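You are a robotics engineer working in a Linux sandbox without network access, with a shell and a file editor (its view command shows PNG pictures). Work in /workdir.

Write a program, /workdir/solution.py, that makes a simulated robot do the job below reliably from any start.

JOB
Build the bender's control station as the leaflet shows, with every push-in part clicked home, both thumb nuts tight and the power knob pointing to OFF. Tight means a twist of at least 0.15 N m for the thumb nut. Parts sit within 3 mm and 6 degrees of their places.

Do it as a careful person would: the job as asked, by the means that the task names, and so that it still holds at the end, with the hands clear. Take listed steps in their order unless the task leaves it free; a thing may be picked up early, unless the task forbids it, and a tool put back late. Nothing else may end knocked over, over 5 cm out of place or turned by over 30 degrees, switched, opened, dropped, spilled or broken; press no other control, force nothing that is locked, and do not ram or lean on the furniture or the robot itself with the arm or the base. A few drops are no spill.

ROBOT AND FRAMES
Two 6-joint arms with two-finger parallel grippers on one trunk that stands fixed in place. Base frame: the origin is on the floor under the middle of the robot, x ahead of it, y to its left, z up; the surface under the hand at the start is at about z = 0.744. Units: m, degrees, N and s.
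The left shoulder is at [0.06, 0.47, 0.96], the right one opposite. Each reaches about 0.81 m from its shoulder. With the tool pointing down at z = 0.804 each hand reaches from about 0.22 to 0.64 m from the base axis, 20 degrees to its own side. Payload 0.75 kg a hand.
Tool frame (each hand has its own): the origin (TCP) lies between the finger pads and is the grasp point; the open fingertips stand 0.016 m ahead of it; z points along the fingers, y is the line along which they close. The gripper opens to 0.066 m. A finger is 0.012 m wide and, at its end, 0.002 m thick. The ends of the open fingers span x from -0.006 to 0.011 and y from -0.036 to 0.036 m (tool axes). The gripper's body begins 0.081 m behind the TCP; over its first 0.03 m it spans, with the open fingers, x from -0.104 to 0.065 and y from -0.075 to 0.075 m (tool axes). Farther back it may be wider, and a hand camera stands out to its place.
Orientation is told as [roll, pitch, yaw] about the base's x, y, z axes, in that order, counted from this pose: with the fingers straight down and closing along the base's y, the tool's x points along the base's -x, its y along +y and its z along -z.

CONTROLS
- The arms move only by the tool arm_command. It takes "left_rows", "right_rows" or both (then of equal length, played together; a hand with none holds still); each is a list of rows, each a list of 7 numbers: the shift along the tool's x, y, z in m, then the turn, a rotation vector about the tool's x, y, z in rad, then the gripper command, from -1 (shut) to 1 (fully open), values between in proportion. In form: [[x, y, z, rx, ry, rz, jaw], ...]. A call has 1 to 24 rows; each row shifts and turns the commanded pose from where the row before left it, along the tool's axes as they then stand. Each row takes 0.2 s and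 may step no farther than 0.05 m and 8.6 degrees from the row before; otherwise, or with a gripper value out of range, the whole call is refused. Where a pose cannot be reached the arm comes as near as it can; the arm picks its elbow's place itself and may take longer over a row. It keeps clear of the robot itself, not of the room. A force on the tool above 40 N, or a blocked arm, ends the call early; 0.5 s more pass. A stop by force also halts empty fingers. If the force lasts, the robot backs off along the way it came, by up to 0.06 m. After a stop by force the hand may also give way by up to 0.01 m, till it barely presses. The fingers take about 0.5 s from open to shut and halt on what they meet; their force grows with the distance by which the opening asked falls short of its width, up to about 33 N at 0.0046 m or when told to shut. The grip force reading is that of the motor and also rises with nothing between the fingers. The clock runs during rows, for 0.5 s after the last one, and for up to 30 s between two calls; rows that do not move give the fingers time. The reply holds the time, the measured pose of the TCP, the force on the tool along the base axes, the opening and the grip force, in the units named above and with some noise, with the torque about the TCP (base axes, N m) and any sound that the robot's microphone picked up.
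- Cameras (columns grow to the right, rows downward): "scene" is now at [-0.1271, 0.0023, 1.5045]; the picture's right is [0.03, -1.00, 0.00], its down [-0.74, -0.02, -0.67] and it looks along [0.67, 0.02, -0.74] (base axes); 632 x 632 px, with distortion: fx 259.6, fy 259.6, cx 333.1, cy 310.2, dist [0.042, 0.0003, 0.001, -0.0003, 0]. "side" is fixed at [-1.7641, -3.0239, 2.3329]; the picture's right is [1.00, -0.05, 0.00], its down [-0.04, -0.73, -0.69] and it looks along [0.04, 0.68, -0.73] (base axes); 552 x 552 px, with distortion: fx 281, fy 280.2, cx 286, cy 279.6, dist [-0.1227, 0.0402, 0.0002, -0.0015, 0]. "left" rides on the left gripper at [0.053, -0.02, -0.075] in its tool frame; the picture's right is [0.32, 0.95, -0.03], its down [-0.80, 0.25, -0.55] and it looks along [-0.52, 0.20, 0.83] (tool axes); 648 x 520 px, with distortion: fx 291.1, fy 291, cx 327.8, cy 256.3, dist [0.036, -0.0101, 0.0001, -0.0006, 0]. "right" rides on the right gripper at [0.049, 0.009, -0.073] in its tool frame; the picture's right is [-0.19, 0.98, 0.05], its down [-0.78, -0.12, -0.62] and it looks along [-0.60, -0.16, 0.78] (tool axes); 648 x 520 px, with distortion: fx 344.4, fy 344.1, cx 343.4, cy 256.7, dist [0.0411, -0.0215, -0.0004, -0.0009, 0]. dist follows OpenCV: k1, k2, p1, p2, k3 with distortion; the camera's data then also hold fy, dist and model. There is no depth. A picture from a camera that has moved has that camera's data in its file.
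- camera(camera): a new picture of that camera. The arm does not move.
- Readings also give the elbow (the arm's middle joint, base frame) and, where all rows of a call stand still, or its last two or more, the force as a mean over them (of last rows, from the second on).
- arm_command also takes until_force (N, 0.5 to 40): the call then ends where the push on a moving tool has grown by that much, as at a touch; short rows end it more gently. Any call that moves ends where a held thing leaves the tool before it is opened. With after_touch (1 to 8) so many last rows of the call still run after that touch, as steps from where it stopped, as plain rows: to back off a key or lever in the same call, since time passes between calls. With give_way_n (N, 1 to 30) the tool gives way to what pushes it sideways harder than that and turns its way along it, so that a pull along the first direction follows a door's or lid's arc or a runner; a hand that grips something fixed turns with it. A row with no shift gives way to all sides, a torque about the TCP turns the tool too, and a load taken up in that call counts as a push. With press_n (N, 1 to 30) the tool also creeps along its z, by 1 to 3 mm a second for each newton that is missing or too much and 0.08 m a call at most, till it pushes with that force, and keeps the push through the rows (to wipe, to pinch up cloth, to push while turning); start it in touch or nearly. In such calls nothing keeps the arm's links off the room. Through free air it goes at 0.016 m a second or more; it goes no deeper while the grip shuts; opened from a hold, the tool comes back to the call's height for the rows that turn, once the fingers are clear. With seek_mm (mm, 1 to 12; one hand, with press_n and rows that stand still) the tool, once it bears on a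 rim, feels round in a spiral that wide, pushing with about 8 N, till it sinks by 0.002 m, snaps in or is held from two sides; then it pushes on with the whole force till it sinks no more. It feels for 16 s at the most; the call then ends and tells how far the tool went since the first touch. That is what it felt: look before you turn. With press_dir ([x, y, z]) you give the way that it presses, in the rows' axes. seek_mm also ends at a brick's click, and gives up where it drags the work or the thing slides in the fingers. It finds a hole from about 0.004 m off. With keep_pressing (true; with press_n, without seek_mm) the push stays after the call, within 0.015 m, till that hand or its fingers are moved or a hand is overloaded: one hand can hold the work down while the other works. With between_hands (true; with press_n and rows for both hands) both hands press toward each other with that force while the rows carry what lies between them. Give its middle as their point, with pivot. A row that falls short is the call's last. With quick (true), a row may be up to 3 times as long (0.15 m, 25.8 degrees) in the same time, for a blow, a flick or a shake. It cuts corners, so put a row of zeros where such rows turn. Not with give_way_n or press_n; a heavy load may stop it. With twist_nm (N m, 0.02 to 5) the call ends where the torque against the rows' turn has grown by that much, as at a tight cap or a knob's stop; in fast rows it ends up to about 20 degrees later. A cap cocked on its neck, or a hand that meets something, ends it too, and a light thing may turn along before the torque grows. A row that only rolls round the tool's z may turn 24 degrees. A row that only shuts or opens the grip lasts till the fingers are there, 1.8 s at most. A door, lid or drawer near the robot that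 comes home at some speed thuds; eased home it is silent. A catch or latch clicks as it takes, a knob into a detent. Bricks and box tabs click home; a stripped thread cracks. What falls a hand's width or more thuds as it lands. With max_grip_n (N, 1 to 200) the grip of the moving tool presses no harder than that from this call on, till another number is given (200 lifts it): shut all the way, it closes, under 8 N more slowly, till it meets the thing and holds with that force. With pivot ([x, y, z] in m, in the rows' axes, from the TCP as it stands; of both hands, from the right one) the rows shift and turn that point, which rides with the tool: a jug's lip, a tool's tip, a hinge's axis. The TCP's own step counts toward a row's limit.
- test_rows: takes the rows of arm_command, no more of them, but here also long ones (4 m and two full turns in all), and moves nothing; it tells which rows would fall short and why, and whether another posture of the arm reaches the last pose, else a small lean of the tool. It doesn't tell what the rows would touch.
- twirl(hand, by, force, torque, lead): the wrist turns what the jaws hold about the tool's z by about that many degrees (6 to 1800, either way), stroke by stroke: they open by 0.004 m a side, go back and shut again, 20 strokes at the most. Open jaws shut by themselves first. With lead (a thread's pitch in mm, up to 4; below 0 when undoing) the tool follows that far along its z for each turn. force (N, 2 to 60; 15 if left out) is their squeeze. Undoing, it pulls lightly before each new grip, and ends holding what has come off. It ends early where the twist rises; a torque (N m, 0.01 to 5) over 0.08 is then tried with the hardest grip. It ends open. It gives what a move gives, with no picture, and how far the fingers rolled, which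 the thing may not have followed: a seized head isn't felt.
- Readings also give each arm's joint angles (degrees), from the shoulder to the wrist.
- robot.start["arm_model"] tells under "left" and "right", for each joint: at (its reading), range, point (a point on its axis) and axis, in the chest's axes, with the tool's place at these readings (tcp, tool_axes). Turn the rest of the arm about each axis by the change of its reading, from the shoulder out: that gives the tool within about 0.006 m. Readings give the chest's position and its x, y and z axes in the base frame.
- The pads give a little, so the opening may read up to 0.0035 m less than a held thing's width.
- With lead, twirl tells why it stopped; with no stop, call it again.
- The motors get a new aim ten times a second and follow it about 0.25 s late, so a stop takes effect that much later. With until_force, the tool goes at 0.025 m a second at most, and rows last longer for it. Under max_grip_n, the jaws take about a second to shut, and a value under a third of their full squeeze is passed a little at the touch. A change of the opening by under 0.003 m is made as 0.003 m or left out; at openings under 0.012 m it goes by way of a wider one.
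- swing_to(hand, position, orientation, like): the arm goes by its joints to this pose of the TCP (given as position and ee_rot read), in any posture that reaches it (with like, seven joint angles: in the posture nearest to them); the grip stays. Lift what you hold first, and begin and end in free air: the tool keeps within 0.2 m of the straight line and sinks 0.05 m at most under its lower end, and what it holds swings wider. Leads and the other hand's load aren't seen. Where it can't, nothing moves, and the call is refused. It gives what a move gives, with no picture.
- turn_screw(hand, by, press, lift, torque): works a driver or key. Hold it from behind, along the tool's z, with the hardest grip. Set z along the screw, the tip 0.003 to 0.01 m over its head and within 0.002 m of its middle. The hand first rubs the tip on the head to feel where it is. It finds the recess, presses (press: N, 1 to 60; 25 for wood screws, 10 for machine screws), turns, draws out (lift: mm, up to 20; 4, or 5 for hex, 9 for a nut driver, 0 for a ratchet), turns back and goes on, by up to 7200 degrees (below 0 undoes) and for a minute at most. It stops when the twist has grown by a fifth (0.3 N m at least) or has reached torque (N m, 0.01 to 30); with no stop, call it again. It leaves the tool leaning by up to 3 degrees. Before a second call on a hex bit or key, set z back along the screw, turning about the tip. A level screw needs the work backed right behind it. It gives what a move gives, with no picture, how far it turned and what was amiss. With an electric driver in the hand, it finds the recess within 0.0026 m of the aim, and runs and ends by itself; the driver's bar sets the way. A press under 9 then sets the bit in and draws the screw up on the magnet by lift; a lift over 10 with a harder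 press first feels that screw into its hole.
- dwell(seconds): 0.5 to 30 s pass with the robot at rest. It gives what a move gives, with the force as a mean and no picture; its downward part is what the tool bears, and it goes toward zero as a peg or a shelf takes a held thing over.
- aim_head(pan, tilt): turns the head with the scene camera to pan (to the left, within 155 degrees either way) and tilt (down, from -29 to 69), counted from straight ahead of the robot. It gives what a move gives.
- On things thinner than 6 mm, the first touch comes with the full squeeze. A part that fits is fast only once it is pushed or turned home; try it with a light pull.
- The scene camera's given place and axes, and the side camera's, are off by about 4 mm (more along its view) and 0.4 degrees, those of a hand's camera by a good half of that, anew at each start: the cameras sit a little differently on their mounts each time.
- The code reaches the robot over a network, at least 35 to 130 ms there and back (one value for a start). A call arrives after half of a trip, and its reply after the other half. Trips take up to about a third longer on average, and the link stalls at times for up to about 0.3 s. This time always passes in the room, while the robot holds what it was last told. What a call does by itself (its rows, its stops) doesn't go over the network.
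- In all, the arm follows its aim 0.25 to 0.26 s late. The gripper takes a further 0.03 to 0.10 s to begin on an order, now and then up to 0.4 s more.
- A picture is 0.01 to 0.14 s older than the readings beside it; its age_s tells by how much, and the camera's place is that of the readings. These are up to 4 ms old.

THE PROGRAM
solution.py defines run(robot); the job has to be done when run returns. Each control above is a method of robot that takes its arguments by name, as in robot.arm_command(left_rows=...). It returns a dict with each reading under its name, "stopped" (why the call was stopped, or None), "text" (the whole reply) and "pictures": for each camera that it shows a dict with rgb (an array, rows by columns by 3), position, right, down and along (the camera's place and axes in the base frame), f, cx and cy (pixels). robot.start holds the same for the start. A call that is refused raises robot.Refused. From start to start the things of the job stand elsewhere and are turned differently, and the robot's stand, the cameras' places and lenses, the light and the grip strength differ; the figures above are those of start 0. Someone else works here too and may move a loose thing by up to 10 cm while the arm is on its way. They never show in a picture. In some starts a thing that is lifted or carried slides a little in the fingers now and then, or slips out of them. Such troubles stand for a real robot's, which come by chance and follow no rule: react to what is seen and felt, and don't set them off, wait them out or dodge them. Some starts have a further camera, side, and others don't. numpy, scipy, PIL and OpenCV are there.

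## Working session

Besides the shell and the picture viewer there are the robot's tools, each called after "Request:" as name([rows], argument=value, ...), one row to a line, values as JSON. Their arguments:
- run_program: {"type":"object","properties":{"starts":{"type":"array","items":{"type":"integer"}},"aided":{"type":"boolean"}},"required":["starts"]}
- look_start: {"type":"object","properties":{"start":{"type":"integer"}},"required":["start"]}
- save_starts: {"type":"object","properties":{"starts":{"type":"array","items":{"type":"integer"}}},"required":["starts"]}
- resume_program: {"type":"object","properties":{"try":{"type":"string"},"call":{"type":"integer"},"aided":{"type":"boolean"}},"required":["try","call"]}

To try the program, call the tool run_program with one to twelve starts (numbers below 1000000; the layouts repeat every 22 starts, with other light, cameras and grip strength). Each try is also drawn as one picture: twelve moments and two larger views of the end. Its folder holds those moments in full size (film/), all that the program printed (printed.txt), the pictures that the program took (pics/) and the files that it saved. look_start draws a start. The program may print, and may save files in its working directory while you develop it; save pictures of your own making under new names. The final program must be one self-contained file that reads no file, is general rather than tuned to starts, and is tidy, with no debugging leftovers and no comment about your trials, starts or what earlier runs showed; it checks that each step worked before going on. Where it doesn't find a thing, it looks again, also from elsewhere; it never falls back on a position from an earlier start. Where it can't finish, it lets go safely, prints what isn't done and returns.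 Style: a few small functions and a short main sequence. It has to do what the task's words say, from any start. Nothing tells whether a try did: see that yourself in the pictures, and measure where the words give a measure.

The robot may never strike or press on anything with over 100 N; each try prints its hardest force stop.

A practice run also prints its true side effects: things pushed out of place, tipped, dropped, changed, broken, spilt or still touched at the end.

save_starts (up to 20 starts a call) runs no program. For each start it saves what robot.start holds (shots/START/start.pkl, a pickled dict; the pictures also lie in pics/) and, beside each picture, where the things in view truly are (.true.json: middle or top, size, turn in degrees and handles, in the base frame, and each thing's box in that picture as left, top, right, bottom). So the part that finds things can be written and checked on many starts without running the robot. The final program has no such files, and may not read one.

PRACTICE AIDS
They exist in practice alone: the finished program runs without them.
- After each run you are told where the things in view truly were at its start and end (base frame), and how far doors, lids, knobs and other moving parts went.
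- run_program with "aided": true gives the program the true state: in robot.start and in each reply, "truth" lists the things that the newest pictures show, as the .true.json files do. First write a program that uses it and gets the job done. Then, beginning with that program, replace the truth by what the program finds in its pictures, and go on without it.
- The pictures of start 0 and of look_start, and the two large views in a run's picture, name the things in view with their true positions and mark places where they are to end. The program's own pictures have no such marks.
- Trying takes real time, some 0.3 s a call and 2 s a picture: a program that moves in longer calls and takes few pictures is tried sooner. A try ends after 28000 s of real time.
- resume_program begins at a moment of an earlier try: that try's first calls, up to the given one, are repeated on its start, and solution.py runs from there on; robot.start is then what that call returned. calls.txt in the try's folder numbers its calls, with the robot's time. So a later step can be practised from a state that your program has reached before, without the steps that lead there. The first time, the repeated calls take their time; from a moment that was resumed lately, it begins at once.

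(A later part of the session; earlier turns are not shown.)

```bash
cd /workdir/src; cat p5_cal.py dbg.py x_common.py; cat ../dev/t1.py; cat ../dev/env.py ../dev/mont.py ../dev/truth.py
```

```text
# ---------------------------------------------------------------- calibration


class Calibration:
    """Finds the arms' errors, the table's height and the kit's scale from many views of the big parts."""

    SPREAD = np.r_[np.array([1.5, 1, 1, 3, 3, 3]) * DEG, [4] * 3, [0.4 * DEG] * 3, [0.3] * 3, [0.25 * DEG] * 3]
    NOISE = np.diag([0.15] * 3 + [0.08 * DEG] * 3) ** 2

    def __init__(self, arms):
        self.arms, self.table, self.scale = arms, 744.0, 1.0
        self.places, self.sightings = np.zeros((0, 3)), {arm: [] for arm in arms}

    def new_place(self, T):
        self.places = np.r_[self.places, [[T[0, 3], T[1, 3], yaw_of(T)]]]
        return len(self.places) - 1

    def place(self, index):
        x, y, yaw = self.places[index]
        return flat(x, y, self.table, yaw)

    def add(self, view, T, information, index, height=0):
        seen = inv(view.camera) @ T
        weight = np.linalg.cholesky(inv(inv(information) + self.NOISE)).T
        self.sightings[view.arm].append((view.q, seen[:3, :3], seen[:3, 3] / self.scale, weight, index, height))
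        self.solve()

    def misses(self, state):
        (table, scale), places, out = state[36:38], state[38:].reshape(-1, 3), []
        for arm, errors in zip(self.arms, state[:36].reshape(2, 18)):
            if self.sightings[arm]:
                q, rot, at, weight, index, height = map(np.array, zip(*self.sightings[arm]))
                seen = true_tool(arm.side, errors, q) @ nudge(errors[12:]) @ arm.mount @ pose(rot, at * scale)
                x, y, yaw = places[index].T
                out.append(np.einsum("nij,nj->ni", weight, twist(inv(seen) @ flat(x, y, table + height * scale, yaw))))
        return np.vstack(out)

    def solve(self):
        state = np.r_[self.arms[0].errors, self.arms[1].errors, self.table, self.scale, self.places.ravel()]
        usual = np.r_[np.zeros(36), 744, 1, state[38:]]
        hold = np.r_[self.SPREAD, self.SPREAD, 12, 0.06, np.tile([100, 100, 1], len(self.places))] ** -2.0
        for tolerance in (100, 30, 10, 5, 4):
            miss = self.misses(state)
            J = np.array([(self.misses(state + d) - miss).ravel() / 1e-6 for d in np.eye(len(state)) * 1e-6])
            weighted = J / np.repeat(1 + (norm(miss, axis=1) / tolerance) ** 2, 6)
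            state -= np.linalg.solve(weighted @ J.T + np.diag(hold), weighted @ miss.ravel() + hold * (state - usual))
        self.arms[0].errors, self.arms[1].errors = state[:36].reshape(2, 18)
        (self.table, self.scale), self.places = state[36:38], state[38:].reshape(-1, 3)
        self.fit = norm(miss, axis=1)


# ---- development only
import pickle, time, os, sys, traceback
np.set_printoptions(precision=2, suppress=True, linewidth=220)
LOG = []
def dbg(*a):
    with open('dbg.txt', 'a') as f: print(f'[{Spy.n}]', *a, file=f)
class Spy:
    n = 0
    def __init__(s, robot): s.r = robot; s.start = robot.start; s.Refused = robot.Refused; s.truth = robot.start.get('truth')
    def __getattr__(s, name):
        def call(**k):
            r = getattr(s.r, name)(**k); Spy.n += 1; s.last = r
            if r.get('truth'): s.truth = r['truth']
            if name != 'camera':
                for l in r['text'].split('\n'):
                    if not l.startswith(('time', 'left_', 'right_', 'chest', 'head', 'left joints', 'right joints', 'stops so far')): dbg('   >>', l)
            return r
        return call
def true_pose(t): return flat(t['centre'][0] * 1e3, t['centre'][1] * 1e3, t['foot_top_z'][0] * 1e3, t['yaw'] * DEG)
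def draw(v, items, k=2, crop=None):
    im = cv2.resize(v.rgb[..., ::-1], None, fx=k, fy=k, interpolation=cv2.INTER_CUBIC); U = []
    for sh, T, sc in items:
        u = v.edges(sh, T, sc)[1]; U.append(u)
        for p in u: cv2.circle(im, tuple(((p + .5) * k - .5).round().astype(int).tolist()), 0 if k < 3 else 1, (255, 0, 255), -1)
    if crop:
        c = (v.project(apply(items[0][1], items[0][0].corners.mean(0))) * k).astype(int); im = cv2.getRectSubPix(im, (crop, crop), (float(c[0]) + .5, float(c[1]) + .5))
    return im
def tw(T): v = twist(T); return np.r_[v[:3], v[3:] / DEG].round(2)
def off(A, B): return np.r_[A[:3, 3] - B[:3, 3], twist(A @ inv(B))[3:] / DEG].round(2)
def slim(v):
    import copy
    v = copy.copy(v); v.image = None
    if hasattr(v, 'arm'): v.side = v.arm.side; v.arm = None
    return v.__dict__
def fat(d):
    v = View.__new__(View); v.__dict__.update(d); v.image = cv2.GaussianBlur(np.sqrt(v.rgb.astype(np.float32) + 10) * 22, (0, 0), 0.7); return v

def view_pose(arm, at, dist, lean, spin=0, aside=0):
    T = leaning((0,0,0), arm.bearing(at) + aside*DEG, lean*DEG, spin*DEG)
    eye = arm.mount[:3, 3]; gaze = unit(np.array([24, 0, 15]) - eye)
    return pose(T[:3, :3], at - apply(T, eye + dist * gaze))
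def park(arm): arm.swing(leaning((300, -HANDED[arm.side]*400, 960), arm.bearing((300,-HANDED[arm.side]*400)), 0))
def things(robot, name): return [true_pose(t) for t in robot.truth if name in t['name'] and 'centre' in t]
def calib(robot):
    arms = [Arm(robot, s) for s in ('left', 'right')]; cal = Calibration(arms)
    B = things(robot, 'station base')[0]; k = cal.new_place(B)
    for a in arms: dbg(a.side, 'mount', off(a.mount, a.told_mount)); park(a)
    for a in arms:
        for i,(dist, lean, spin, aside) in enumerate([(280,25,0,0),(330,40,0,0),(260,30,40,0),(250,35,0,35),(260,35,-45,-35),(250,30,-40,0),(250,35,0,-35),(250,35,60,35),(230,20,0,0),(300,50,0,0)]):
            at = apply(cal.place(k), (0,0,15))
            for more in range(0,40,5):
                T = view_pose(a, at, dist+2*more, lean+more, spin, aside)
                if slack(a.joints(T)) > 3*DEG and T[2,3] > cal.table+110: break
            else: continue
            a.swing(T); v = a.look(); G = cal.place(k)
            Gs = slide(v, BASE, [pose(at=(G[:3,3]-v.camera[:3,3])*f) @ G @ turn(Z, d*DEG) for d in ((-6,-3,0,3,6) if i<2 else (0,)) for f in ((-.08,-.04,0,.04,.08) if i<3 else (0,))], cal.scale, 50 if i<5 else 15)[:3]
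            G, s, H = max((refine(v, BASE, refine(v, BASE, G, cal.scale)[0], cal.scale) for G in Gs), key=lambda r: r[1])
            pre = off(G, cal.place(k))
            if s > .5: cal.add(v, G, H, k)
            dbg(a.side, i, more, 'score %.2f' % s, pre, 'scale %.3f table %.1f' % (cal.scale, cal.table), 'arm err', off(a.tool, T))
        park(a)
    dbg(cal.fit, off(cal.place(k), B))
    for a in arms: dbg(a.errors / np.r_[[DEG]*6,1,1,1,[DEG]*3,1,1,1,[DEG]*3])
    return arms, cal
def save(name, arms, cal, **more):
    r = arms[0].robot
    for a in arms: a.robot = None; a.heard = ''
    pickle.dump((Spy.n, arms, cal, more), open(name + '.pkl', 'wb')); dbg('SAVED', name)
    for a in arms: a.robot = r
def save(name, arms, cal, **more):
    d = dict(n=Spy.n, arms=[{k:v for k,v in a.__dict__.items() if k not in('robot','heard')} for a in arms], cal=dict(table=cal.table, scale=cal.scale, places=cal.places), sight=[cal.sightings[a] for a in arms], more=more)
    pickle.dump(d, open(name + '.pkl', 'wb')); dbg('SAVED', name)
def restore(robot, path):
    d = pickle.load(open('/workdir/runs/' + path + '.pkl', 'rb')); arms = []
    for s in d['arms']:
        a = Arm.__new__(Arm); a.__dict__.update(s); a.robot = robot; a.heard = ''; arms.append(a)
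    cal = Calibration(arms); cal.__dict__.update(d['cal']); cal.sightings = dict(zip(arms, d['sight'])); Spy.n = d['n']
    return arms, cal, d['more']
def hold(z, yaw, lean, deep=10): return flat(0,0,z,yaw*DEG) @ turn(Y,-lean*DEG) @ DOWN @ shift(-4,0,-deep)
def best_grasp(a, P, S, z, yaws, syms):
    c = [(abs(l)-min(min(slack(a.joints(P@hold(z,y,l))), slack(a.joints(S@turn(Z,s*DEG)@hold(z,y,l))))/DEG,20)*1.5, y, l, s) for y in yaws for s in syms for l in range(-30,50,5)
         if min(slack(a.joints(P@hold(z,y,l))), slack(a.joints(S@turn(Z,s*DEG)@hold(z,y,l))))>2*DEG]
    _, y, l, s = min(c); dbg('grasp', y, l, s); return hold(z,y,l), turn(Z,s*DEG)
def snap(name, v, items): cv2.imwrite('d%03d_%s.png' % (Spy.n, name), draw(v, items))
def pick(a, cal, sh, P, G, width, sc=None):
    sc = sc or cal.scale
    a.jaw = min(66, width+24); a.swing(shift(z=90)@P@G); a.line(shift(z=40)@P@G, 10); v = a.look()
    P2, s, H = refine(v, sh, slide(v, sh, [P], sc, 12)[0], sc, doubt=(3,3,1.5,.005,.005,.1)); dbg('part', s, off(P2,P)); snap('part', v, [(sh,P2,sc)]); P = P2
    for h in (20, 8, 0): a.line(shift(z=h)@P@G, 4); dbg(' at', h, off(a.tool, P@G))
    a.grip(0); held = inv(a.tool)@P; dbg('gripped', a.opening, off(a.tool,P@G))
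    a.line(shift(z=90)@P@G, 15); v = a.look(); P2, s, H = refine(v, sh, v.tool@held, sc, blurs=(5,4,3,3,2,2,1.5,1,1)); dbg('held', s, a.opening, tw(inv(v.tool@held)@P2)); snap('held', v, [(sh,P2,sc)])
    return inv(v.tool)@P2
def push(a, f, point=(0,0,0), rest=3, n=3, q=None):
    q = a.q if q is None else q
    J = jacobian(a.side, q + a.errors[:6], point)
    aim = q + friction_lead(q, np.array([0,1,0,0,0,0])) + J[:3].T @ np.array(f, float) / STIFFNESS
    return a.send(np.linspace(a.aim, aim, n+1)[1:], rest=rest)
def tell(robot, name):
    robot.camera(camera='scene'); dbg('TRUE', [(t['name'], t['centre'], t['yaw'], t['tilt'], t['foot_top_z']) for t in robot.truth if any(n in t['name'] for n in name.split('|'))])

def put(a, S, held, width):
    a.swing(shift(z=85)@S@inv(held))
    for h in (30,10,3): a.line(shift(z=h)@S@inv(held), 8)
    a.line(shift(z=-2)@S@inv(held), 3, touching=True); dbg('put', tw(inv(S)@a.tool@held), a.force)
    a.grip(width+20); a.line(shift(z=85)@S@inv(held), 12)
def refit(a, cal, sh, T, name, h=15, dist=230):
    at = apply(T,(0,0,h))
    for lean in range(5,45,5):
        V = view_pose(a, at, dist, lean)
        if slack(a.joints(V))>3*DEG: break
    a.swing(V); v = a.look()
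    T2, s, H = refine(v, sh, slide(v, sh, [T@turn(Z,d*DEG) for d in range(-20,21,4)], cal.scale, 50)[0], cal.scale); dbg('refit', name, s, off(T2,T)); snap(name, v, [(sh,T2,cal.scale)])
    return v, T2, H
def down(a): return list(map(float,-a.tool[2,:3]))
def landing(a, held, S, q=None):
    q = (a.q if q is None else q).copy()
    for _ in range(3):
        J = jacobian(a.side, q + a.errors[:6], held[:3,3]); T = true_tool(a.side, a.errors, q) @ held
        q[1] += (S[2,3]-T[2,3]) / J[2,1]
    T = true_tool(a.side, a.errors, q) @ held
    return q, np.r_[S[:3,3]-T[:3,3], twist(S@inv(T))[5]], J
def centre(a, held, S, n=5):
    lead = np.zeros(6); W = [3,4,5]
    for i in range(n):
        q, e, J = landing(a, held, S); d = np.zeros(6); d[[1,3,4,5]] = np.linalg.solve(J[[0,1,2,5]][:,[1,3,4,5]], e); d[1] = 0
        dbg('centre', i, e[:2], 'yaw %.2f'%(e[3]/DEG), 'h %.1f' % ((a.tool@held)[2,3]-S[2,3]), d/DEG, a.q/DEG)
        if i == 0: aim = a.q + friction_lead(a.q, np.array([0,0,0,1,-1,1]))
        aim = aim + d
        back = np.array([0,0,0,-1,1,-1])*DEG
        a.send([aim+back, aim+back, aim+back/2, aim])
    q, e, J = landing(a, held, S); dbg('centred', e[:2]); return q
def resync(a, T):
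    q = a.joints(T); aim = q + friction_lead(q, np.zeros(6)); F = forward(a.side, aim)
    r = a.robot.swing_to(hand=a.side, position=list(map(float,F[:3,3]/1000)), orientation=list(map(float,Rotation.from_matrix((F@DOWN)[:3,:3]).as_euler('xyz',degrees=True))))
    a.read(r); a.aim, a.goal, a.trim = aim, q, np.zeros(6); dbg('resync', (a.aim-a.q)/DEG, r['time'])
def bear(a, T, held, f, n=2, rest=0):
    q = a.joints(T@inv(held)); J = jacobian(a.side, q + a.errors[:6], held[:3,3])
    aim = q + friction_lead(q, np.array([0,1,0,0,0,0])) + J[:3].T @ np.array(f, float) / STIFFNESS + a.trim*[0,1,0,0,0,0]
    a.goal = q
    return a.send(np.linspace(a.aim, aim, n+1)[1:], rest=rest)
def feel(a, held, S, sunk, force=3, strokes=12, drag=3):
    for k in range(strokes):
        p = (inv(S)@a.tool@held)[:3,3]
        if p[2] < sunk: return True
        w = (0.8+0.08*k)*np.array([np.cos(k*2.65), np.sin(k*2.65)]) if k else -unit(p[:2])*.6
        u = unit(w-p[:2])
        bear(a, S@shift(*w,p[2]), held, S[:3,:3]@np.r_[u*drag,-force], 3)
        p2 = (inv(S)@a.tool@held)[:3,3]
        drag = np.clip(drag + 0.4*(w-p2[:2])@u, 0.5, 7)
        dbg('stroke', w, '->', tw(inv(S)@a.tool@held), 'drag %.1f'%drag, a.force)
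    return False
SHOWN = []
def show(a, b, held, name, h=12):
    at = np.array([330, 0, 960.]); vs = []
    for k, spin in enumerate((0, 90, 40)):
        T = leaning((0,0,0), b.bearing(at)+np.pi, 0, spin*DEG*HANDED[a.side]); T[:3,3] = at - apply(T@held,(0,0,h)); a.swing(T)
        if k == 0: b.swing(view_pose(b, at, 135, 72))
        vs.append((slim(b.look()), a.tool))
    SHOWN.append((name, slim(a.look()), held, a.opening, vs)); pickle.dump(SHOWN, open('shown.pkl','wb')); park(b)
def land(a, held, S, rim, tries=12):
    at = lambda h, w: a.joints(shift(*w, rim+h)@S@inv(held))
    for k in range(tries):
        w = 0.3*np.sqrt(k)*np.array([np.cos(2.4*k), np.sin(2.4*k)])
        for i in range(4):
            a.follow([at(h,w) for h in (10,10,7,4.5,2.5)]); e = off(a.tool@held, shift(*w,rim)@S)
            if norm(e[:2]) < .8: break
        a.follow([at(h,w) for h in (1,-.5,-2,-3.5,-5)], touching=True); e2 = off(a.tool@held, shift(z=rim)@S)
        dbg('land', k, i, e[:3], '->', e2, a.force)
        if e2[2] < -2.5: return True
exec(open('/workdir/dev/env.py').read())
from truth import truth
def find_big(view, kind, table, scale):
    yaws = np.arange(-120, -59, 7.5) if kind is LEAFLET_KIND else np.arange(-180, 0, 12)
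    grid = np.array([(x, y, table + kind.shape.middle[2]) for x in range(300, 960, 20) for y in range(-500, 560, 20)])
    pixels = view.project(grid); grid, pixels = grid[view.shows(pixels)], pixels[view.shows(pixels)].astype(int)
    dense = cv2.GaussianBlur(view.hues[kind.hue] * view.clear, (0, 0), 6)[pixels[:, 1], pixels[:, 0]]
    poses = []
    while dense.max() > 0.4:
        at = grid[dense.argmax()]; dense[norm(grid - at, axis=1) < 110] = 0
        poses += [kind.lying(np.eye(4), yaw * DEG, (*at[:2], table), scale) for yaw in yaws]
    poses = slide(view, kind, poses, scale, 28)[:6]
    fits = []
    for size in (scale*.94, scale, scale*1.06):
        ps = slide(view, kind, [T @ turn(Z, d * DEG) for T in poses for d in (-4, 0, 4)], size, 6)[:3]
        fits += [(*refine(view, kind.shape, T, size, (2, 1.5, 1, 1), (20, 20, .01, 1e-4, 1e-4, .1))[:2], size) for T in ps]
    return max([(s + .5*view.contrast(kind, T, size), s, size, T) for T, s, size in fits], key=lambda r: r[0])
ims=[]
for s in (0,8,-3,-5,-10,-14):
    if s>=0: v=fat(pickle.load(open(f'/workdir/runs/011_start{s}/D.pkl','rb'))[3])
    else: v=View(pickle.load(open(f'/workdir/shots/{-s}/start.pkl','rb'))['pictures']['scene'])
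    items=[]; t0=time.time(); c=v.clear.copy()
    for k in (LEAFLET_KIND,COVER_KIND,BASE_KIND):
        tot,sc,size,T=find_big(v,k,744,1.); items.append((k.shape,T,size)); v.paint(v.clear,[apply(T,x*size) for x in k.shape.solids],0)
        t=[true_pose(t) for t in truth(abs(s)) if 'station '+k.name in t['name']]
        print(s,k.name,'%.2f %.2f %.2f'%(tot,sc,size),off(T,t[0] if t else np.eye(4))[[0,1,5]],'%.1fs'%(time.time()-t0))
    v.clear=c; ims.append(draw(v,items,2)[330:830,260:1100])
mont(ims,2,'/workdir/v/a.png',.8)
import glob,sys
sys.path.insert(0,'/workdir/dev')
for f in sorted(glob.glob('/workdir/src/p?_*.py'))+['/workdir/src/dbg.py']: exec(compile(open(f).read(),f,'exec'))
from mont import mont
import sys,cv2,numpy as np,os
def mont(ims,cols,out,scale=1):
    ims=[cv2.resize(i,None,fx=scale,fy=scale,interpolation=cv2.INTER_AREA if scale<1 else cv2.INTER_CUBIC) for i in ims]
    h=max(i.shape[0] for i in ims); w=max(i.shape[1] for i in ims)
    rows=(len(ims)+cols-1)//cols; M=np.zeros((h*rows,w*cols,3),np.uint8)
    for k,i in enumerate(ims): M[k//cols*h:k//cols*h+i.shape[0],k%cols*w:k%cols*w+i.shape[1]]=i
    cv2.imwrite(out,M)
if __name__=='__main__':
    out,cols,scale=sys.argv[1],int(sys.argv[2]),float(sys.argv[3]); ims=[]
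    for f in sys.argv[4:]:
        i=cv2.imread(f); cv2.putText(i,os.path.basename(f)[:-4],(5,20),0,0.6,(0,255,255),2); ims.append(i)
    mont(ims,cols,out,scale)
import json,glob,numpy as np
def truth(s):
    out=[]
    for f in sorted(glob.glob(f'/workdir/shots/{s}/pics/*.true.json')):
        for t in json.load(open(f))['things']:
            if 'centre' in t and not any(o['name']==t['name'] and o['centre']==t['centre'] for o in out): out.append(t)
    return out
```

View /workdir/start0/pics/000_scene.png

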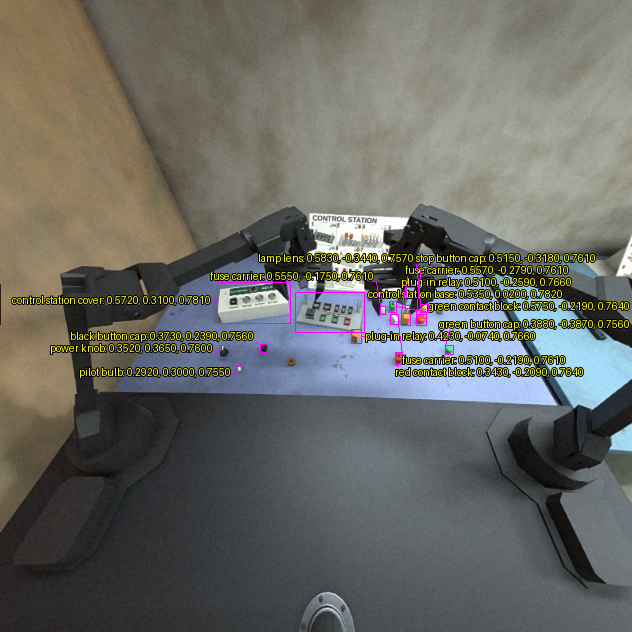

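```bash
cd /workdir; ls runs | tail -32; ls shots/0 shots/0/pics; ls src/old; cat shots/0/pics/000_scene.true.json | head -60
```

```text
002_start1
004_start0
005_start0
006_start1
006_start15
006_start19
006_start8
007_start0
009_start0
009_start8
010_start0
011_start0
011_start1
011_start8
012_start0
013_start0
014_start0
015_start0
016_start0
017_start0
018_start0
019_start0
020_start0
021_start0
022_start0
023_start0
024_start0
025_start0
026_start0
027_start0
shots/0:
pics
start.pkl

shots/0/pics:
000_left.json
000_left.png
000_left.true.json
000_right.json
000_right.png
000_right.true.json
000_scene.json
000_scene.png
000_scene.true.json
000_side.json
000_side.png
000_side.true.json
p1_geo.py
p2_shapes.py
p3_vis.py
p4_arm.py
p5_cal.py
x1.py
x2.py
x3.py
x4.py
x5.py
x6.py
x7.py
x8.py
x9.py
x_common.py
{"time_s": 0.0, "things": [{"name": "control station base", "centre": [0.535, 0.02, 0.782], "size": [0.246, 0.123, 0.075], "yaw": -100.0, "tilt": 0, "foot_top_z": [0.744, 0.82], "box": [295, 292, 364, 332]}, {"name": "control station cover", "centre": [0.572, 0.31, 0.781], "size": [0.246, 0.123, 0.073], "yaw": -77.0, "tilt": 0, "foot_top_z": [0.744, 0.817], "box": [217, 282, 290, 323]}, {"name": "plug-in relay", "centre": [0.423, -0.074, 0.766], "size": [0.028, 0.023, 0.044], "yaw": 150.0, "tilt": 0, "foot_top_z": [0.744, 0.788], "box": [351, 329, 361, 343]}, {"name": "plug-in relay", "centre": [0.51, -0.259, 0.766], "size": [0.028, 0.023, 0.044], "yaw": 177.0, "tilt": 0, "foot_top_z": [0.744, 0.788], "box": [401, 313, 410, 325]}, {"name": "fuse carrier", "centre": [0.555, -0.175, 0.761], "size": [0.013, 0.029, 0.033], "yaw": -172.0, "tilt": 0, "foot_top_z": [0.744, 0.777], "box": [380, 306, 385, 314]}, {"name": "fuse carrier", "centre": [0.51, -0.219, 0.761], "size":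 [0.013, 0.029, 0.033], "yaw": -66.0, "tilt": 0, "foot_top_z": [0.744, 0.777], "box": [390, 314, 398, 324]}, {"name": "fuse carrier", "centre": [0.557, -0.279, 0.761], "size": [0.013, 0.029, 0.033], "yaw": -58.0, "tilt": 0, "foot_top_z": [0.744, 0.777], "box": [405, 305, 409, 313]}, {"name": "green contact block", "centre": [0.575, -0.219, 0.764], "size": [0.016, 0.029, 0.039], "yaw": 93.0, "tilt": 0, "foot_top_z": [0.744, 0.783], "box": [389, 301, 396, 312]}, {"name": "green contact block", "centre": [0.626, -0.146, 0.764], "size": [0.016, 0.029, 0.039], "yaw": -6.0, "tilt": 0, "foot_top_z": [0.744, 0.783]}, {"name": "red contact block", "centre": [0.343, -0.209, 0.764], "size": [0.016, 0.029, 0.039], "yaw": -94.0, "tilt": 0, "foot_top_z": [0.744, 0.783], "box": [395, 352, 401, 364]}, {"name": "green button cap", "centre": [0.388, -0.387, 0.756], "size": [0.024, 0.024, 0.023], "yaw": -99.0, "tilt": 0, "foot_top_z": [0.744, 0.767], "box": [445, 345, 453, 354]}, {"name": "black button cap", "centre": [0.373, 0.239, 0.756], "size": [0.024, 0.024, 0.023], "yaw": -118.0, "tilt": 0, "foot_top_z": [0.744, 0.767], "box": [260, 344, 267, 352]}, {"name": "stop button cap", "centre": [0.515, -0.318, 0.761], "size": [0.036, 0.036, 0.033], "yaw": -78.0, "tilt": 0, "foot_top_z": [0.744, 0.777], "box": [416, 314, 426, 325]}, {"name": "power knob", "centre": [0.352, 0.365, 0.76], "size": [0.029, 0.036, 0.031], "yaw": -80.0, "tilt": 0, "foot_top_z": [0.744, 0.775], "box": [219, 345, 229, 357]}, {"name": "pilot bulb", "centre": [0.292, 0.3, 0.755], "size": [0.013, 0.013, 0.021], "yaw": -44.0, "tilt": 0, "foot_top_z": [0.744, 0.766], "box": [237, 366, 241, 373]}, {"name": "lamp lens", "centre": [0.583, -0.344, 0.757], "size": [0.027, 0.027, 0.025], "yaw": -76.0, "tilt": 0, "foot_top_z": [0.744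, 0.769], "box": [420, 304, 428, 312]}]}
```

```bash
cd /workdir/src/old; wc -l x*.py; cat x4.py x8.py x9.py; cat /workdir/runs/027_start0/dbg.txt | head -70 | cut -c1-170
```

```text
   17 x1.py
   10 x2.py
   20 x3.py
   21 x4.py
    9 x5.py
   30 x6.py
   19 x7.py
   15 x8.py
   15 x9.py
  133 x_common.py
  289 total
def run(robot):
    robot = Spy(robot); arms, cal, _ = restore(robot, '011_start0/cal'); a = arms[1]; sc = cal.scale
    B = cal.place(0); P = flat(343,-209,cal.table,-94*DEG); S0 = shift(67.5*sc,-26*sc,11*sc)
    G, sym = best_grasp(a, P, B@S0, 19, (0,180), (0,180)); S0 = S0@sym
    held = pick(a, cal, BLOCK, P, G, 28)
    a.swing(shift(z=85)@B@S0@inv(held)); a.line(shift(z=35)@B@S0@inv(held), 10)
    v = a.look(); P2, s, H = refine(v, BLOCK, v.tool@held, sc); dbg('held', s, tw(inv(v.tool@held)@P2)); held = inv(v.tool)@P2
    v.paint(v.clear, [apply(P2, s*sc) for s in BLOCK.solids], 0, 3)
    B2, s, H = refine(v, BASE, B, sc, doubt=(2,2,2,.005,.005,.02)); dbg('base', s, off(B2@S0,B@S0)); snap('base', v, [(BASE,B2,sc)]); S = B2@S0
    for h in (22, 15, 10): a.line(shift(z=h)@S@inv(held), 3); dbg(' at', h, tw(inv(S)@a.tool@held))
    save('over', arms, cal, S=S, held=held, B=B2)
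    a.send([], rest=2, press_n=22, seek_mm=4, press_dir=list(map(float,-a.tool[2,:3]))); dbg('seek', tw(inv(S)@a.tool@held), a.force, a.opening)
    v = a.look(); P2, s, H = refine(v, BLOCK, v.tool@held, sc, blurs=(5,4,3,3,2,2,1.5,1,1)); dbg('held', s, tw(inv(v.tool@held)@P2), tw(inv(S)@P2)); snap('in', v, [(BLOCK,P2,sc)])
    a.aim = a.q + friction_lead(a.q, 0); a.grip(42); a.line(shift(z=90)@a.tool, 15); a.look()
    Pn = B@shift(100*sc,32*sc,0); Sn = shift(-70,0,0)@Pn
    G, _ = best_grasp(a, Pn, Sn, 45, range(0,360,10), (0,))
    a.jaw=40; a.swing(shift(z=70)@Pn@G)
    for h in (30, 10, 0): a.line(shift(z=h)@Pn@G, 6)
    a.grip(0); dbg('stud', a.opening, a.force)
    for k in range(1,8): a.line(shift(-10*k,0,0)@Pn@G, 5, touching=True); dbg(off(a.tool,Pn@G), a.force, a.opening)
    a.grip(40); a.line(shift(z=100)@a.tool); a.look(); robot.camera(camera='scene')
def run(robot):
    robot = Spy(robot); arms, cal, more = restore(robot, '015_start0/covered'); L, R = arms; sc = cal.scale; z = cal.table; C = more['C']
    resync(L, L.tool); park(L); RO = range(0,360,30)
    for a,name,sh,P,zz,yaws,syms,w,seat,rim in ((L,'knob',KNOB,flat(352,365,z,-80*DEG)@shift(y=-2),24,(90,270),(0,),12,(-67.5,-22,60),10.7),(L,'cap',CAP,flat(373,239,z,0),19,RO,RO,24,(22.5,-22,60),10.8),(R,'gcap',CAP,flat(388,-387,z,0),19,RO,RO,24,(-22.5,-22,60),10.8),(R,'stop',STOP,flat(515,-318,z,0),25,(90,270),RO,36,(67.5,-22,60),10.8)):
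        S = C@pose(at=np.multiply(seat,sc))
        G, sym = best_grasp(a, P, S, zz, yaws, syms); held = pick(a, cal, sh, P, G, w); K = pose(at=np.multiply(seat,sc))@sym
        a.swing(shift(z=60)@C@K@inv(held))
        a.line(shift(z=rim+18)@C@K@inv(held), 8); v = a.look(); C2,s,H = refine(v,COVER,slide(v,COVER,[C],sc,15)[0],sc); N,s2,H = refine(v,sh,v.tool@held,sc); dbg(name,'cover %.2f'%s,off(C2,C),'part %.2f'%s2,off(N,v.tool@held)); C = C2; held = inv(v.tool)@N; S = C@K
        land(a, held, S, rim)
        for f in (4,8,12,16,20,24,28,32):
            a.heard=''; ok = bear(a, a.tool@held, held, (0,0,-f), rest=2); dbg('push', f, off(a.tool@held,S)[:3], a.force)
            if 'heard' in a.heard or not ok: break
        v = a.look(); N,s2,H = refine(v,sh,v.tool@held,sc); dbg('slid', off(N,v.tool@held), tw(inv(C)@N)/sc)
        a.goal=a.q; a.follow([a.q], touching=True); a.grip(w+14); a.line(shift(z=70)@a.tool); park(a)
    L.swing(view_pose(L, apply(C,(0,-22,70)), 190, 60)); cv2.imwrite('d%03d.png'%Spy.n, L.look().rgb[::-1,::-1,::-1])
def run(robot):
    robot = Spy(robot); arms, cal, more = restore(robot, '015_start0/nutover'); L, R = arms; sc = cal.scale; z = cal.table; S = more['S']; held = more['held']; C = more['C']; a = L
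    resync(a, shift(z=70)@S@inv(held))
    for name, E in (('high',shift(z=30)@S), ('low',shift(100,120,-45)@S)):
        a.line(shift(z=90)@E@inv(held))
        q = lambda h: a.joints(shift(z=h)@E@inv(held))
        for up, n, dith in ((12,3,0),(12,10,0),(5,4,0),(5,8,.3),(5,8,.6)):
            out = []
            for i in range(7):
                w = np.sign(q(0)-q(up))*(abs(q(0)-q(up))>.1*DEG)
                lift = q(up)+friction_lead(q(up),-w)
                a.send([lift,lift]+[q(h)+friction_lead(q(h),w*([0,1,0,0,0,0] if dith else 1))+dith*DEG*(-1)**k*(h/up)*np.array([1,0,1,1,1,1]) for k,h in enumerate(np.linspace(up,0,n+1)[1:])])
                out.append(np.r_[off(a.tool@held,E)[:3], (a.q-q(0))/DEG])
            out = np.array(out)[1:]; dbg(name, up, n, dith, 'mean', out.mean(0), 'sd', out.std(0))
        a.line(shift(z=50)@a.tool)
[120] resync [-0.03 -1.48 -0.25  0.01  0.13  0.07] 261.0
[121] grasp 90 0 0
[124] part 0.7025827624616559 [-0.11  1.23 -1.12  0.19  0.02  0.05]
[125]  at 20 [ 1.08 -1.93 20.94 -0.19 -0.2   0.06]
[126]  at 8 [ 0.06 -0.09  8.44 -0.13 -0.07  0.04]
[127]  at 0 [-0.25 -0.03 -0.16 -0.11  0.25  0.04]
[128] gripped 11.0 [-0.45  0.07 -0.56 -0.11  0.25  0.03]
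[130] held 0.7974104748551127 11.0 [-0.05 -0.71 -0.98 -2.62 -0.77  0.55]
[133] knob cover 0.77 [ 0.05  0.28 -0.37  0.03  0.11 -0.  ] part 0.79 [-0.44 -0.23  0.15 -0.43  0.87  0.25]
[137] land 0 2 [ 0.71 -0.33  2.37] -> [-0.53 -0.56 -4.22 -0.09  0.01 -0.02] [-0.2 -0.7  2.2]
[138] push 4 [-0.91  0.21  3.29] [ 0.14 -0.17  1.58]
[139] push 8 [-1.91  0.34  0.3 ] [ 1.24 -1.39  6.26]
[140] push 12 [-2.01  0.24 -0.3 ] [ 0.63 -0.99 13.49]
[141]    >> heard: snap
[141] push 16 [-1.25  0.38 -1.3 ] [ 3.26 -2.88 21.02]
[142] slid [ 0.67  0.16 -0.07  0.22 -2.01 -0.38] [-67.97 -22.53  58.56   1.61   0.19  -0.34]
[146] grasp 0 0 240
[149] part 0.6671330938005312 [ 1.04  0.65 -3.02  0.12  0.09  0.01]
[150]  at 20 [-0.87 -1.   20.29 -0.03 -0.12 -0.25]
[151]  at 8 [ 1.   -1.15  8.77 -0.24 -0.41 -0.36]
[152]  at 0 [ 0.18 -0.48  1.07 -0.15 -0.21 -0.07]
[153] gripped 21.9 [-0.11 -0.28  0.58 -0.05 -0.11 -0.07]
[155] held 0.6940900042846704 21.9 [-0.78 -0.04  0.49 -0.42  0.81 -0.03]
[159] cap cover 0.70 [-0.68 -1.59  0.04 -0.08 -0.06 -0.02] part 0.75 [ 0.16 -0.32  0.58 -1.91  0.95 -0.14]
[164] land 0 3 [-1.82  2.39  1.23] -> [-0.77  0.65 -2.46  0.13  0.24 -0.11] [-2.1  2.5  1.9]
[169] land 1 3 [ 0.24 -0.35  5.97] -> [-0.32 -0.01 -3.14 -0.21 -0.05  0.08] [ 0.4 -2.   1.6]
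[170] push 4 [-0.91  1.12  3.66] [ 1.54 -3.18  2.64]
[171] push 8 [-0.94  1.38  0.26] [ 1.46 -1.51  7.64]
[172] push 12 [-0.91  0.94 -0.56] [ 1.62 -2.   18.65]
[173] push 16 [-0.87  0.82 -0.55] [ 2.27 -3.1  24.87]
[174] push 20 [-0.81  0.83 -0.66] [ 0.3   0.26 31.3 ]
[175] push 24 [-0.72  0.78 -0.74] [ 3.22 -4.45 38.11]
[176]    >> stopped in row 3 (left hand): the force on the tool passed its limit at 41 N (the readings are from after the stop); the commanded pose is now the measured on
[176] push 28 [-0.99  0.71 -0.54] [-1.3  2.8  3.1]
[177] slid [ 2.1  -0.35  1.34 -0.16 -3.48  0.22] [  21.97  -21.08   60.71    3.52    2.73 -117.38]
[182] grasp 0 -5 300
[185] part 0.643998415434914 [ 2.5   1.29 -1.35  0.54 -0.7   0.25]
[186]  at 20 [ 1.33 -0.36 19.55 -0.07 -0.01 -0.06]
[187]  at 8 [ 0.92 -0.26  8.26 -0.13  0.01 -0.12]
[188]  at 0 [ 1.13 -0.58  0.26 -0.2   0.02 -0.09]
[189] gripped 21.9 [ 1.4  -0.18 -0.24  0.08 -0.1   0.19]
[191] held 0.7414753272837672 21.9 [ 0.02 -0.35 -0.08 -0.53  1.4  -0.15]
[195] gcap cover 0.57 [-0.21  0.62 -0.28 -0.23  0.36 -0.05] part 0.68 [ 0.55 -0.27  0.53 -1.23 -1.19  0.72]
[198] land 0 1 [0.61 0.1  2.94] -> [ 1.02  0.16 -3.44  0.2   0.04  0.02] [1.4 1.8 2.3]
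[199] push 4 [ 0.8  -0.15  4.66] [-4.54 -7.67 -0.63]
[200] push 8 [ 0.31 -0.9   1.05] [-3.43 -6.82  3.24]
[201] push 12 [ 0.45 -0.96  0.6 ] [-2.73 -5.14 10.37]
[202] push 16 [ 0.52 -0.63  0.4 ] [-3.69 -6.45 15.85]
[203] push 20 [ 0.62 -0.53  0.24] [-3.6  -6.24 19.24]
[204]    >> heard: snap
[204] push 24 [ 0.33 -1.07 -0.7 ] [-1.01 -0.5  22.4 ]
[205] slid [ 0.55  0.76  0.08  2.24 -1.91  1.24] [-22.45 -21.32  59.52  -0.09   1.14 -57.58]
[210] grasp 90 0 0
[213] part 0.8922925979046972 [ 3.29  1.98 -1.96  0.43 -1.08 -0.61]
[214]  at 20 [ 1.23  0.07 19.08  0.14 -0.03  0.01]
[215]  at 8 [-1.06  0.11  9.37 -0.01  0.18 -0.26]
[216]  at 0 [-0.87  0.16  0.28 -0.09  0.2  -0.23]
[217] gripped 34.2 [-0.86  0.07  0.08 -0.19  0.21 -0.24]
[219] held 0.866892148911959 34.2 [-1.5  -0.18  0.55 -0.71  1.56  1.28]
[223] stop cover 0.53 [-0.04 -0.52  0.4   0.04 -0.16  0.11] part 0.87 [ 0.41  0.03  0.14  0.07 -1.5  -1.81]
[225] land 0 0 [0.15 0.39 3.67] -> [-0.1  -0.6  -5.03 -0.28  0.19 -0.05] [-0.3 -0.2  2.2]
[226] push 4 [-0.06 -0.71  2.97] [-3.24 -4.86  0.17]
[227] push 8 [ 0.08 -0.82 -0.03] [-0.08 -0.89  3.53]
[228] push 12 [ 0.21 -0.52 -0.53] [-0.02 -0.82 10.79]
[229] push 16 [ 0.1  -0.35 -0.63] [-1.23 -2.27 16.42]
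[230]    >> heard: snap
[230] push 20 [ 0.09 -0.47 -1.13] [-4.31 -6.9  20.94]
[231] slid [ 0.38  0.32  0.04  0.79 -0.62 -1.78] [ 67.79 -21.78  58.57  -0.29  -0.07  -1.85]
```

```bash
cd /workdir; ls runs/027_start0 runs/027_start0/pics runs/011_start0 runs/011_start0/pics | head -120; ls v | head -50
```

```text
runs/011_start0:
D.pkl
cal.pkl
calls.txt
dbg.txt
film
film.png
pics
printed.txt
solution.py

runs/011_start0/pics:
000_left.json
000_left.png
000_right.json
000_right.png
000_scene.json
000_scene.png
000_side.json
000_side.png
005_left.json
005_left.png
008_left.json
008_left.png
011_left.json
011_left.png
013_left.json
013_left.png
016_left.json
016_left.png
019_left.json
019_left.png
021_left.json
021_left.png
024_left.json
024_left.png
028_right.json
028_right.png
030_right.json
030_right.png
033_right.json
033_right.png
035_right.json
035_right.png
038_right.json
038_right.png
041_right.json
041_right.png
043_right.json
043_right.png
046_right.json
046_right.png
048_scene.json
048_scene.png
050_left.json
050_left.png
053_left.json
053_left.png
057_left.json
057_left.png
060_left.json
060_left.png
062_left.json
062_left.png
066_left.json
066_left.png
069_left.json
069_left.png
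072_right.json
072_right.png
075_right.json
075_right.png
078_right.json
078_right.png
081_right.json
081_right.png
083_right.json
083_right.png
087_right.json
087_right.png
089_right.json
089_right.png
092_right.json
092_right.png
094_right.json
094_right.png
097_right.json
097_right.png
099_right.json
099_right.png
101_right.json
101_right.png
105_right.json
105_right.png
107_right.json
107_right.png
109_right.json
109_right.png
113_right.json
113_right.png
115_right.json
115_right.png
117_right.json
117_right.png
120_right.json
120_right.png
122_right.json
122_right.png
124_right.json
124_right.png
127_right.json
127_right.png
129_right.json
129_right.png
131_right.json
131_right.png
133_right.json
133_right.png
137_right.json
137_right.png
a.png
b.png
base.png
c.png
cover.png
m0.png
m1.png
```

```bash
cd /workdir; cat src/old/x3.py src/old/x6.py src/old/x7.py; for r in 025 026; do sed -n '/^def run/,$p' runs/${r}_start0/solution.py; done; cd runs/011_start0/pics; python3 /workdir/dev/mont.py /workdir/v/a.png 3 0.7 048_scene.png 050_left.png 060_left.png 072_right.png 083_right.png 105_right.png
```

```text
def run(robot):
    robot = Spy(robot); tr = [t for t in robot.truth if 'centre' in t and 'station' not in t['name']]
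    arms, cal = calib(robot); save('cal', arms, cal); D=[]
    r = robot.camera(camera='scene'); scene = View(r['pictures']['scene'])
    done=[]
    for a in arms:
        while True:
            todo=[t for t in tr if (t['centre'][1]>0.05)==(a.side=='left') and t['centre'] not in done]
            if not todo: break
            t=todo[0]; done.append(t['centre']); P=true_pose(t); at=apply(P,(0,0,15))
            for dist,lean,aside in((150,0,0),(160,15,40),(170,25,-40),(180,35,10)):
                for more in range(0,60,5):
                    T=view_pose(a,at,dist+more,lean,0,aside)
                    if slack(a.joints(T))>3*DEG and T[2,3]>cal.table+80 and T[0,3]>290 and T[1,3]<420: break
                else: continue
                if abs(apply(inv(cal.place(0)),T[:3,3])[:2]/[160,100]).max()<1: T=shift(z=35)@T
                a.swing(T); v=a.look(); D.append((t,slim(v)))
                tr+=[u for u in robot.truth if 'nut' in u['name'] and all(u['centre']!=w['centre'] for w in tr)]
        park(a)
    pickle.dump((D,cal.table,cal.scale,slim(scene),tr),open('D.pkl','wb'))
def run(robot):
    robot = Spy(robot); arms, cal = calib(robot); L, R = arms; sc = cal.scale; z = cal.table
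    for a, sh, P, S, zz, yaws, syms, w, k in ((R,RELAY,flat(423,-74,z,150*DEG),flat(420,-280,z,150*DEG),25,(0,180),(0,180),22,sc),(L,NUT,flat(322,139,z,0),flat(290,220,z,0),9,range(0,360,30),range(0,360,30),24,1)):
        G, sym = best_grasp(a, P, S, zz, yaws, syms); held = pick(a, cal, sh, P, G, w, k); put(a, S@sym, held, w)
    B = cal.place(0); W = flat(335,0,z,-90*DEG); K = shift(-67.5*sc,-24*sc,0); a = L
    G, _ = best_grasp(a, B@K, W@K, 26, (0,90,180,270), (0,)); G = K@G
    a.jaw = 52; a.swing(shift(z=90)@B@G)
    for h in (40,15,0): a.line(shift(z=h)@B@G, 8)
    a.grip(0); dbg('block', a.opening)
    for T in blend(B, W, np.arange(1,5)/4): a.line(T@G, 10, touching=True); dbg(off(a.tool,T@G), a.force, a.opening)
    a.goal = a.q; a.follow([a.q], touching=True); a.grip(52); a.line(shift(z=90)@a.tool)
    k = None
    for a in (L,R):
        v, B, H = refit(a, cal, BASE, W, 'base'); k = k or cal.new_place(B); cal.add(v,B,H,k); park(a)
    v, C, H = refit(L, cal, COVER, flat(572,310,z,-77*DEG), 'cover', 50); cal.add(v,C,H,cal.new_place(C)); dbg(cal.fit, cal.table, cal.scale)
    save('moved', arms, cal)
    a = L; C = cal.place(2); B = cal.place(1); sc = cal.scale; S = B@shift(z=4*sc); K = shift(-22.5*sc,-22*sc,0)
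    G, _ = best_grasp(a, C@K, S@K, 68*sc, (135,315), (0,)); G = K@G
    a.jaw = 48; a.swing(shift(z=50)@C@G); a.line(shift(z=25)@C@G, 6); v=a.look(); C2,s,H = refine(v,COVER,C,sc); dbg('cover',s,off(C2,C)); snap('c',v,[(COVER,C2,sc)]); C=C2
    for h in (12,5,0): a.line(shift(z=h)@C@G, 4)
    a.grip(0); dbg('collar', a.opening, off(a.tool,C@G)); held = inv(a.tool)@C
    def inhand():
        v=a.look(); P2,s,H = refine(v,COVER,v.tool@held,sc,blurs=(8,6,5,4,3,3,2,2,1.5,1,1)); dbg('held',s,tw(inv(v.tool@held)@P2),a.force,a.opening); snap('h',v,[(COVER,P2,sc)]); return inv(v.tool)@P2
    a.line(shift(z=20)@C@G, 4); held = inhand()
    a.line(shift(z=100)@C@G, 10); held = inhand()
    a.swing(shift(z=100)@S@inv(held), 20); held = inhand()
    for h in (80,50,30,20,15): a.line(shift(z=h)@S@inv(held), 5); dbg(h, tw(inv(S)@a.tool@held), a.force)
    held = inhand(); save('over', arms, cal, S=S, held=held)
    a.send([], rest=2, press_n=10, seek_mm=4, press_dir=list(map(float,-a.tool[2,:3]))); dbg('seek', tw(inv(S)@a.tool@held), a.force, a.opening); held = inhand(); dbg(tw(inv(S)@a.tool@held))
    a.grip(48); a.line(shift(z=70)@a.tool); refit(a, cal, COVER, S, 'cover', 50); tell(robot, 'station')
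def down(a): return list(map(float,-a.tool[2,:3]))
def run(robot):
    robot = Spy(robot); arms, cal, more = restore(robot, '014_start0/over'); L, R = arms; sc = cal.scale; z = cal.table; S = more['S']; held = more['held']; a = L
    a.send([], rest=2, press_n=10, seek_mm=4, press_dir=down(a)); dbg('seek', tw(inv(S)@a.tool@held), a.force, a.opening)
    a.grip(48); a.line(shift(z=70)@a.tool); v, C, H = refit(a, cal, COVER, S, 'cover', 50)
    save('covered', arms, cal, C=C)
    P = flat(290,220,z,0); G = flat(0,0,20,-40*DEG)@DOWN
    held = pick(a, cal, NUT, P, G, 24, 1); dbg('nut in tool', tw(held@DOWN))
    S = C@shift(-100*sc,32*sc,60*sc); S = flat(*S[:3,3],0)
    a.swing(shift(z=60)@S@inv(held)); v = a.look(); C2,s,H = refine(v,COVER,C,sc); dbg('cover',s,off(C2,C)); snap('c',v,[(COVER,C2,sc),(NUT,v.tool@held,1)])
    S = C2@shift(-100*sc,32*sc,60*sc); S = flat(*S[:3,3],0)
    for h in (30,18,13): a.line(shift(z=h)@S@inv(held), 5); dbg(h, tw(inv(S)@a.tool@held), a.force)
    snap('n',a.look(),[(COVER,C2,sc)]); save('nutover', arms, cal, C=C2, S=S, held=held)
    a.send([], rest=2, press_n=6, seek_mm=3, press_dir=down(a)); dbg('seek', tw(inv(S)@a.tool@held), a.force, a.opening)
    snap('n',a.look(),[(COVER,C2,sc)]); tell(robot,'nut'); save('nuton', arms, cal, C=C2, S=S, held=held)
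    for i in range(3):
        r = robot.twirl(hand=a.side, by=1800, force=15, torque=0.25, lead=1); a.read(r); dbg('twirl', r['time'], r['stopped'], tw(inv(S)@a.tool@held), a.force, a.opening)
        snap('n',a.look(),[(COVER,C2,sc)]); dbg([t for t in robot.truth if 'nut' in t['name']])
    a.aim = a.goal = a.q; a.grip(44); a.line(shift(z=70)@a.tool); refit(a, cal, COVER, C, 'cover', 50); tell(robot, 'station|nut')
def run(robot):
    robot = Spy(robot); arms, cal, more = restore(robot, '015_start0/covered'); L, R = arms; sc = cal.scale; z = cal.table; C = more['C']
    resync(L, L.tool); park(L); RO = range(0,360,30)
    for a,name,sh,P,zz,yaws,syms,w,seat,rim in ((L,'bulb',BULB,flat(292,300,z,0),16,RO,RO,13,(0,34,58),9),(R,'lens',LENS,flat(583,-344,z,0),14,(0,180),RO,27,(0,34,62.2),4.8),(L,'knob',KNOB,flat(352,365,z,-80*DEG)@shift(y=-2),24,(90,270),(0,),12,(-67.5,-22,60),10.7),(L,'cap',CAP,flat(373,239,z,0),19,RO,RO,24,(22.5,-22,60),10.8)):
        S = C@pose(at=np.multiply(seat,sc))
        G, sym = best_grasp(a, P, S, zz, yaws, syms); held = pick(a, cal, sh, P, G, w); K = pose(at=np.multiply(seat,sc))@sym
        a.swing(shift(z=60)@C@K@inv(held))
        for k,(dx,dy) in enumerate(((0,0),(1.5,0),(0,-1.5))):
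            a.line(shift(z=rim+18)@C@K@inv(held), 8); v = a.look(); C2,s,H = refine(v,COVER,slide(v,COVER,[C],sc,15)[0],sc); N,s2,H = refine(v,sh,v.tool@held,sc); dbg(name,'cover %.2f'%s,off(C2,C),'part %.2f'%s2,off(N,v.tool@held)); C = C2; held = inv(v.tool)@N; S = C@K
            for h in (9,4,-1): a.line(shift(dx,dy,rim+h)@S@inv(held), 5, touching=h<0)
            dbg('land', off(a.tool@held,S), a.force)
            feel(a, held, shift(dx,dy)@S, rim-2.5, 4, 8); dbg('in', off(a.tool@held,S))
        for f in (8,12,16,20,24):
            a.heard=''; bear(a, a.tool@held, held, (0,0,-f)); dbg('push', f, off(a.tool@held,S), a.force, a.opening)
            if 'heard' in a.heard: break
        a.goal=a.q; a.follow([a.q], touching=True); a.grip(w+14); a.line(shift(z=70)@a.tool); cv2.imwrite('d%03d.png'%Spy.n, a.look().rgb[60:330,180:480,::-1]); park(a)
def run(robot):
    robot = Spy(robot); arms, cal, more = restore(robot, '015_start0/nutover'); L, R = arms; sc = cal.scale; z = cal.table; S = more['S']; held = more['held']; C = more['C']; a = L
    resync(a, shift(z=70)@S@inv(held))
    for name, E in (('high',shift(z=30)@S), ('low',shift(100,120,-45)@S)):
        a.line(shift(z=90)@E@inv(held))
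        q = lambda h: a.joints(shift(z=h)@E@inv(held))
        for up, n, dith in ((12,3,0),(12,10,0),(5,4,0),(5,8,.3),(5,8,.6)):
            out = []
            for i in range(7):
                w = np.sign(q(0)-q(up))*(abs(q(0)-q(up))>.1*DEG)
                lift = q(up)+friction_lead(q(up),-w)
                a.send([lift,lift]+[q(h)+friction_lead(q(h),w*([0,1,0,0,0,0] if dith else 1))+dith*DEG*(-1)**k*(h/up)*np.array([1,0,1,1,1,1]) for k,h in enumerate(np.linspace(up,0,n+1)[1:])])
                out.append(np.r_[off(a.tool@held,E)[:3], (a.q-q(0))/DEG])
            out = np.array(out)[1:]; dbg(name, up, n, dith, 'mean', out.mean(0), 'sd', out.std(0))
        a.line(shift(z=50)@a.tool)
```

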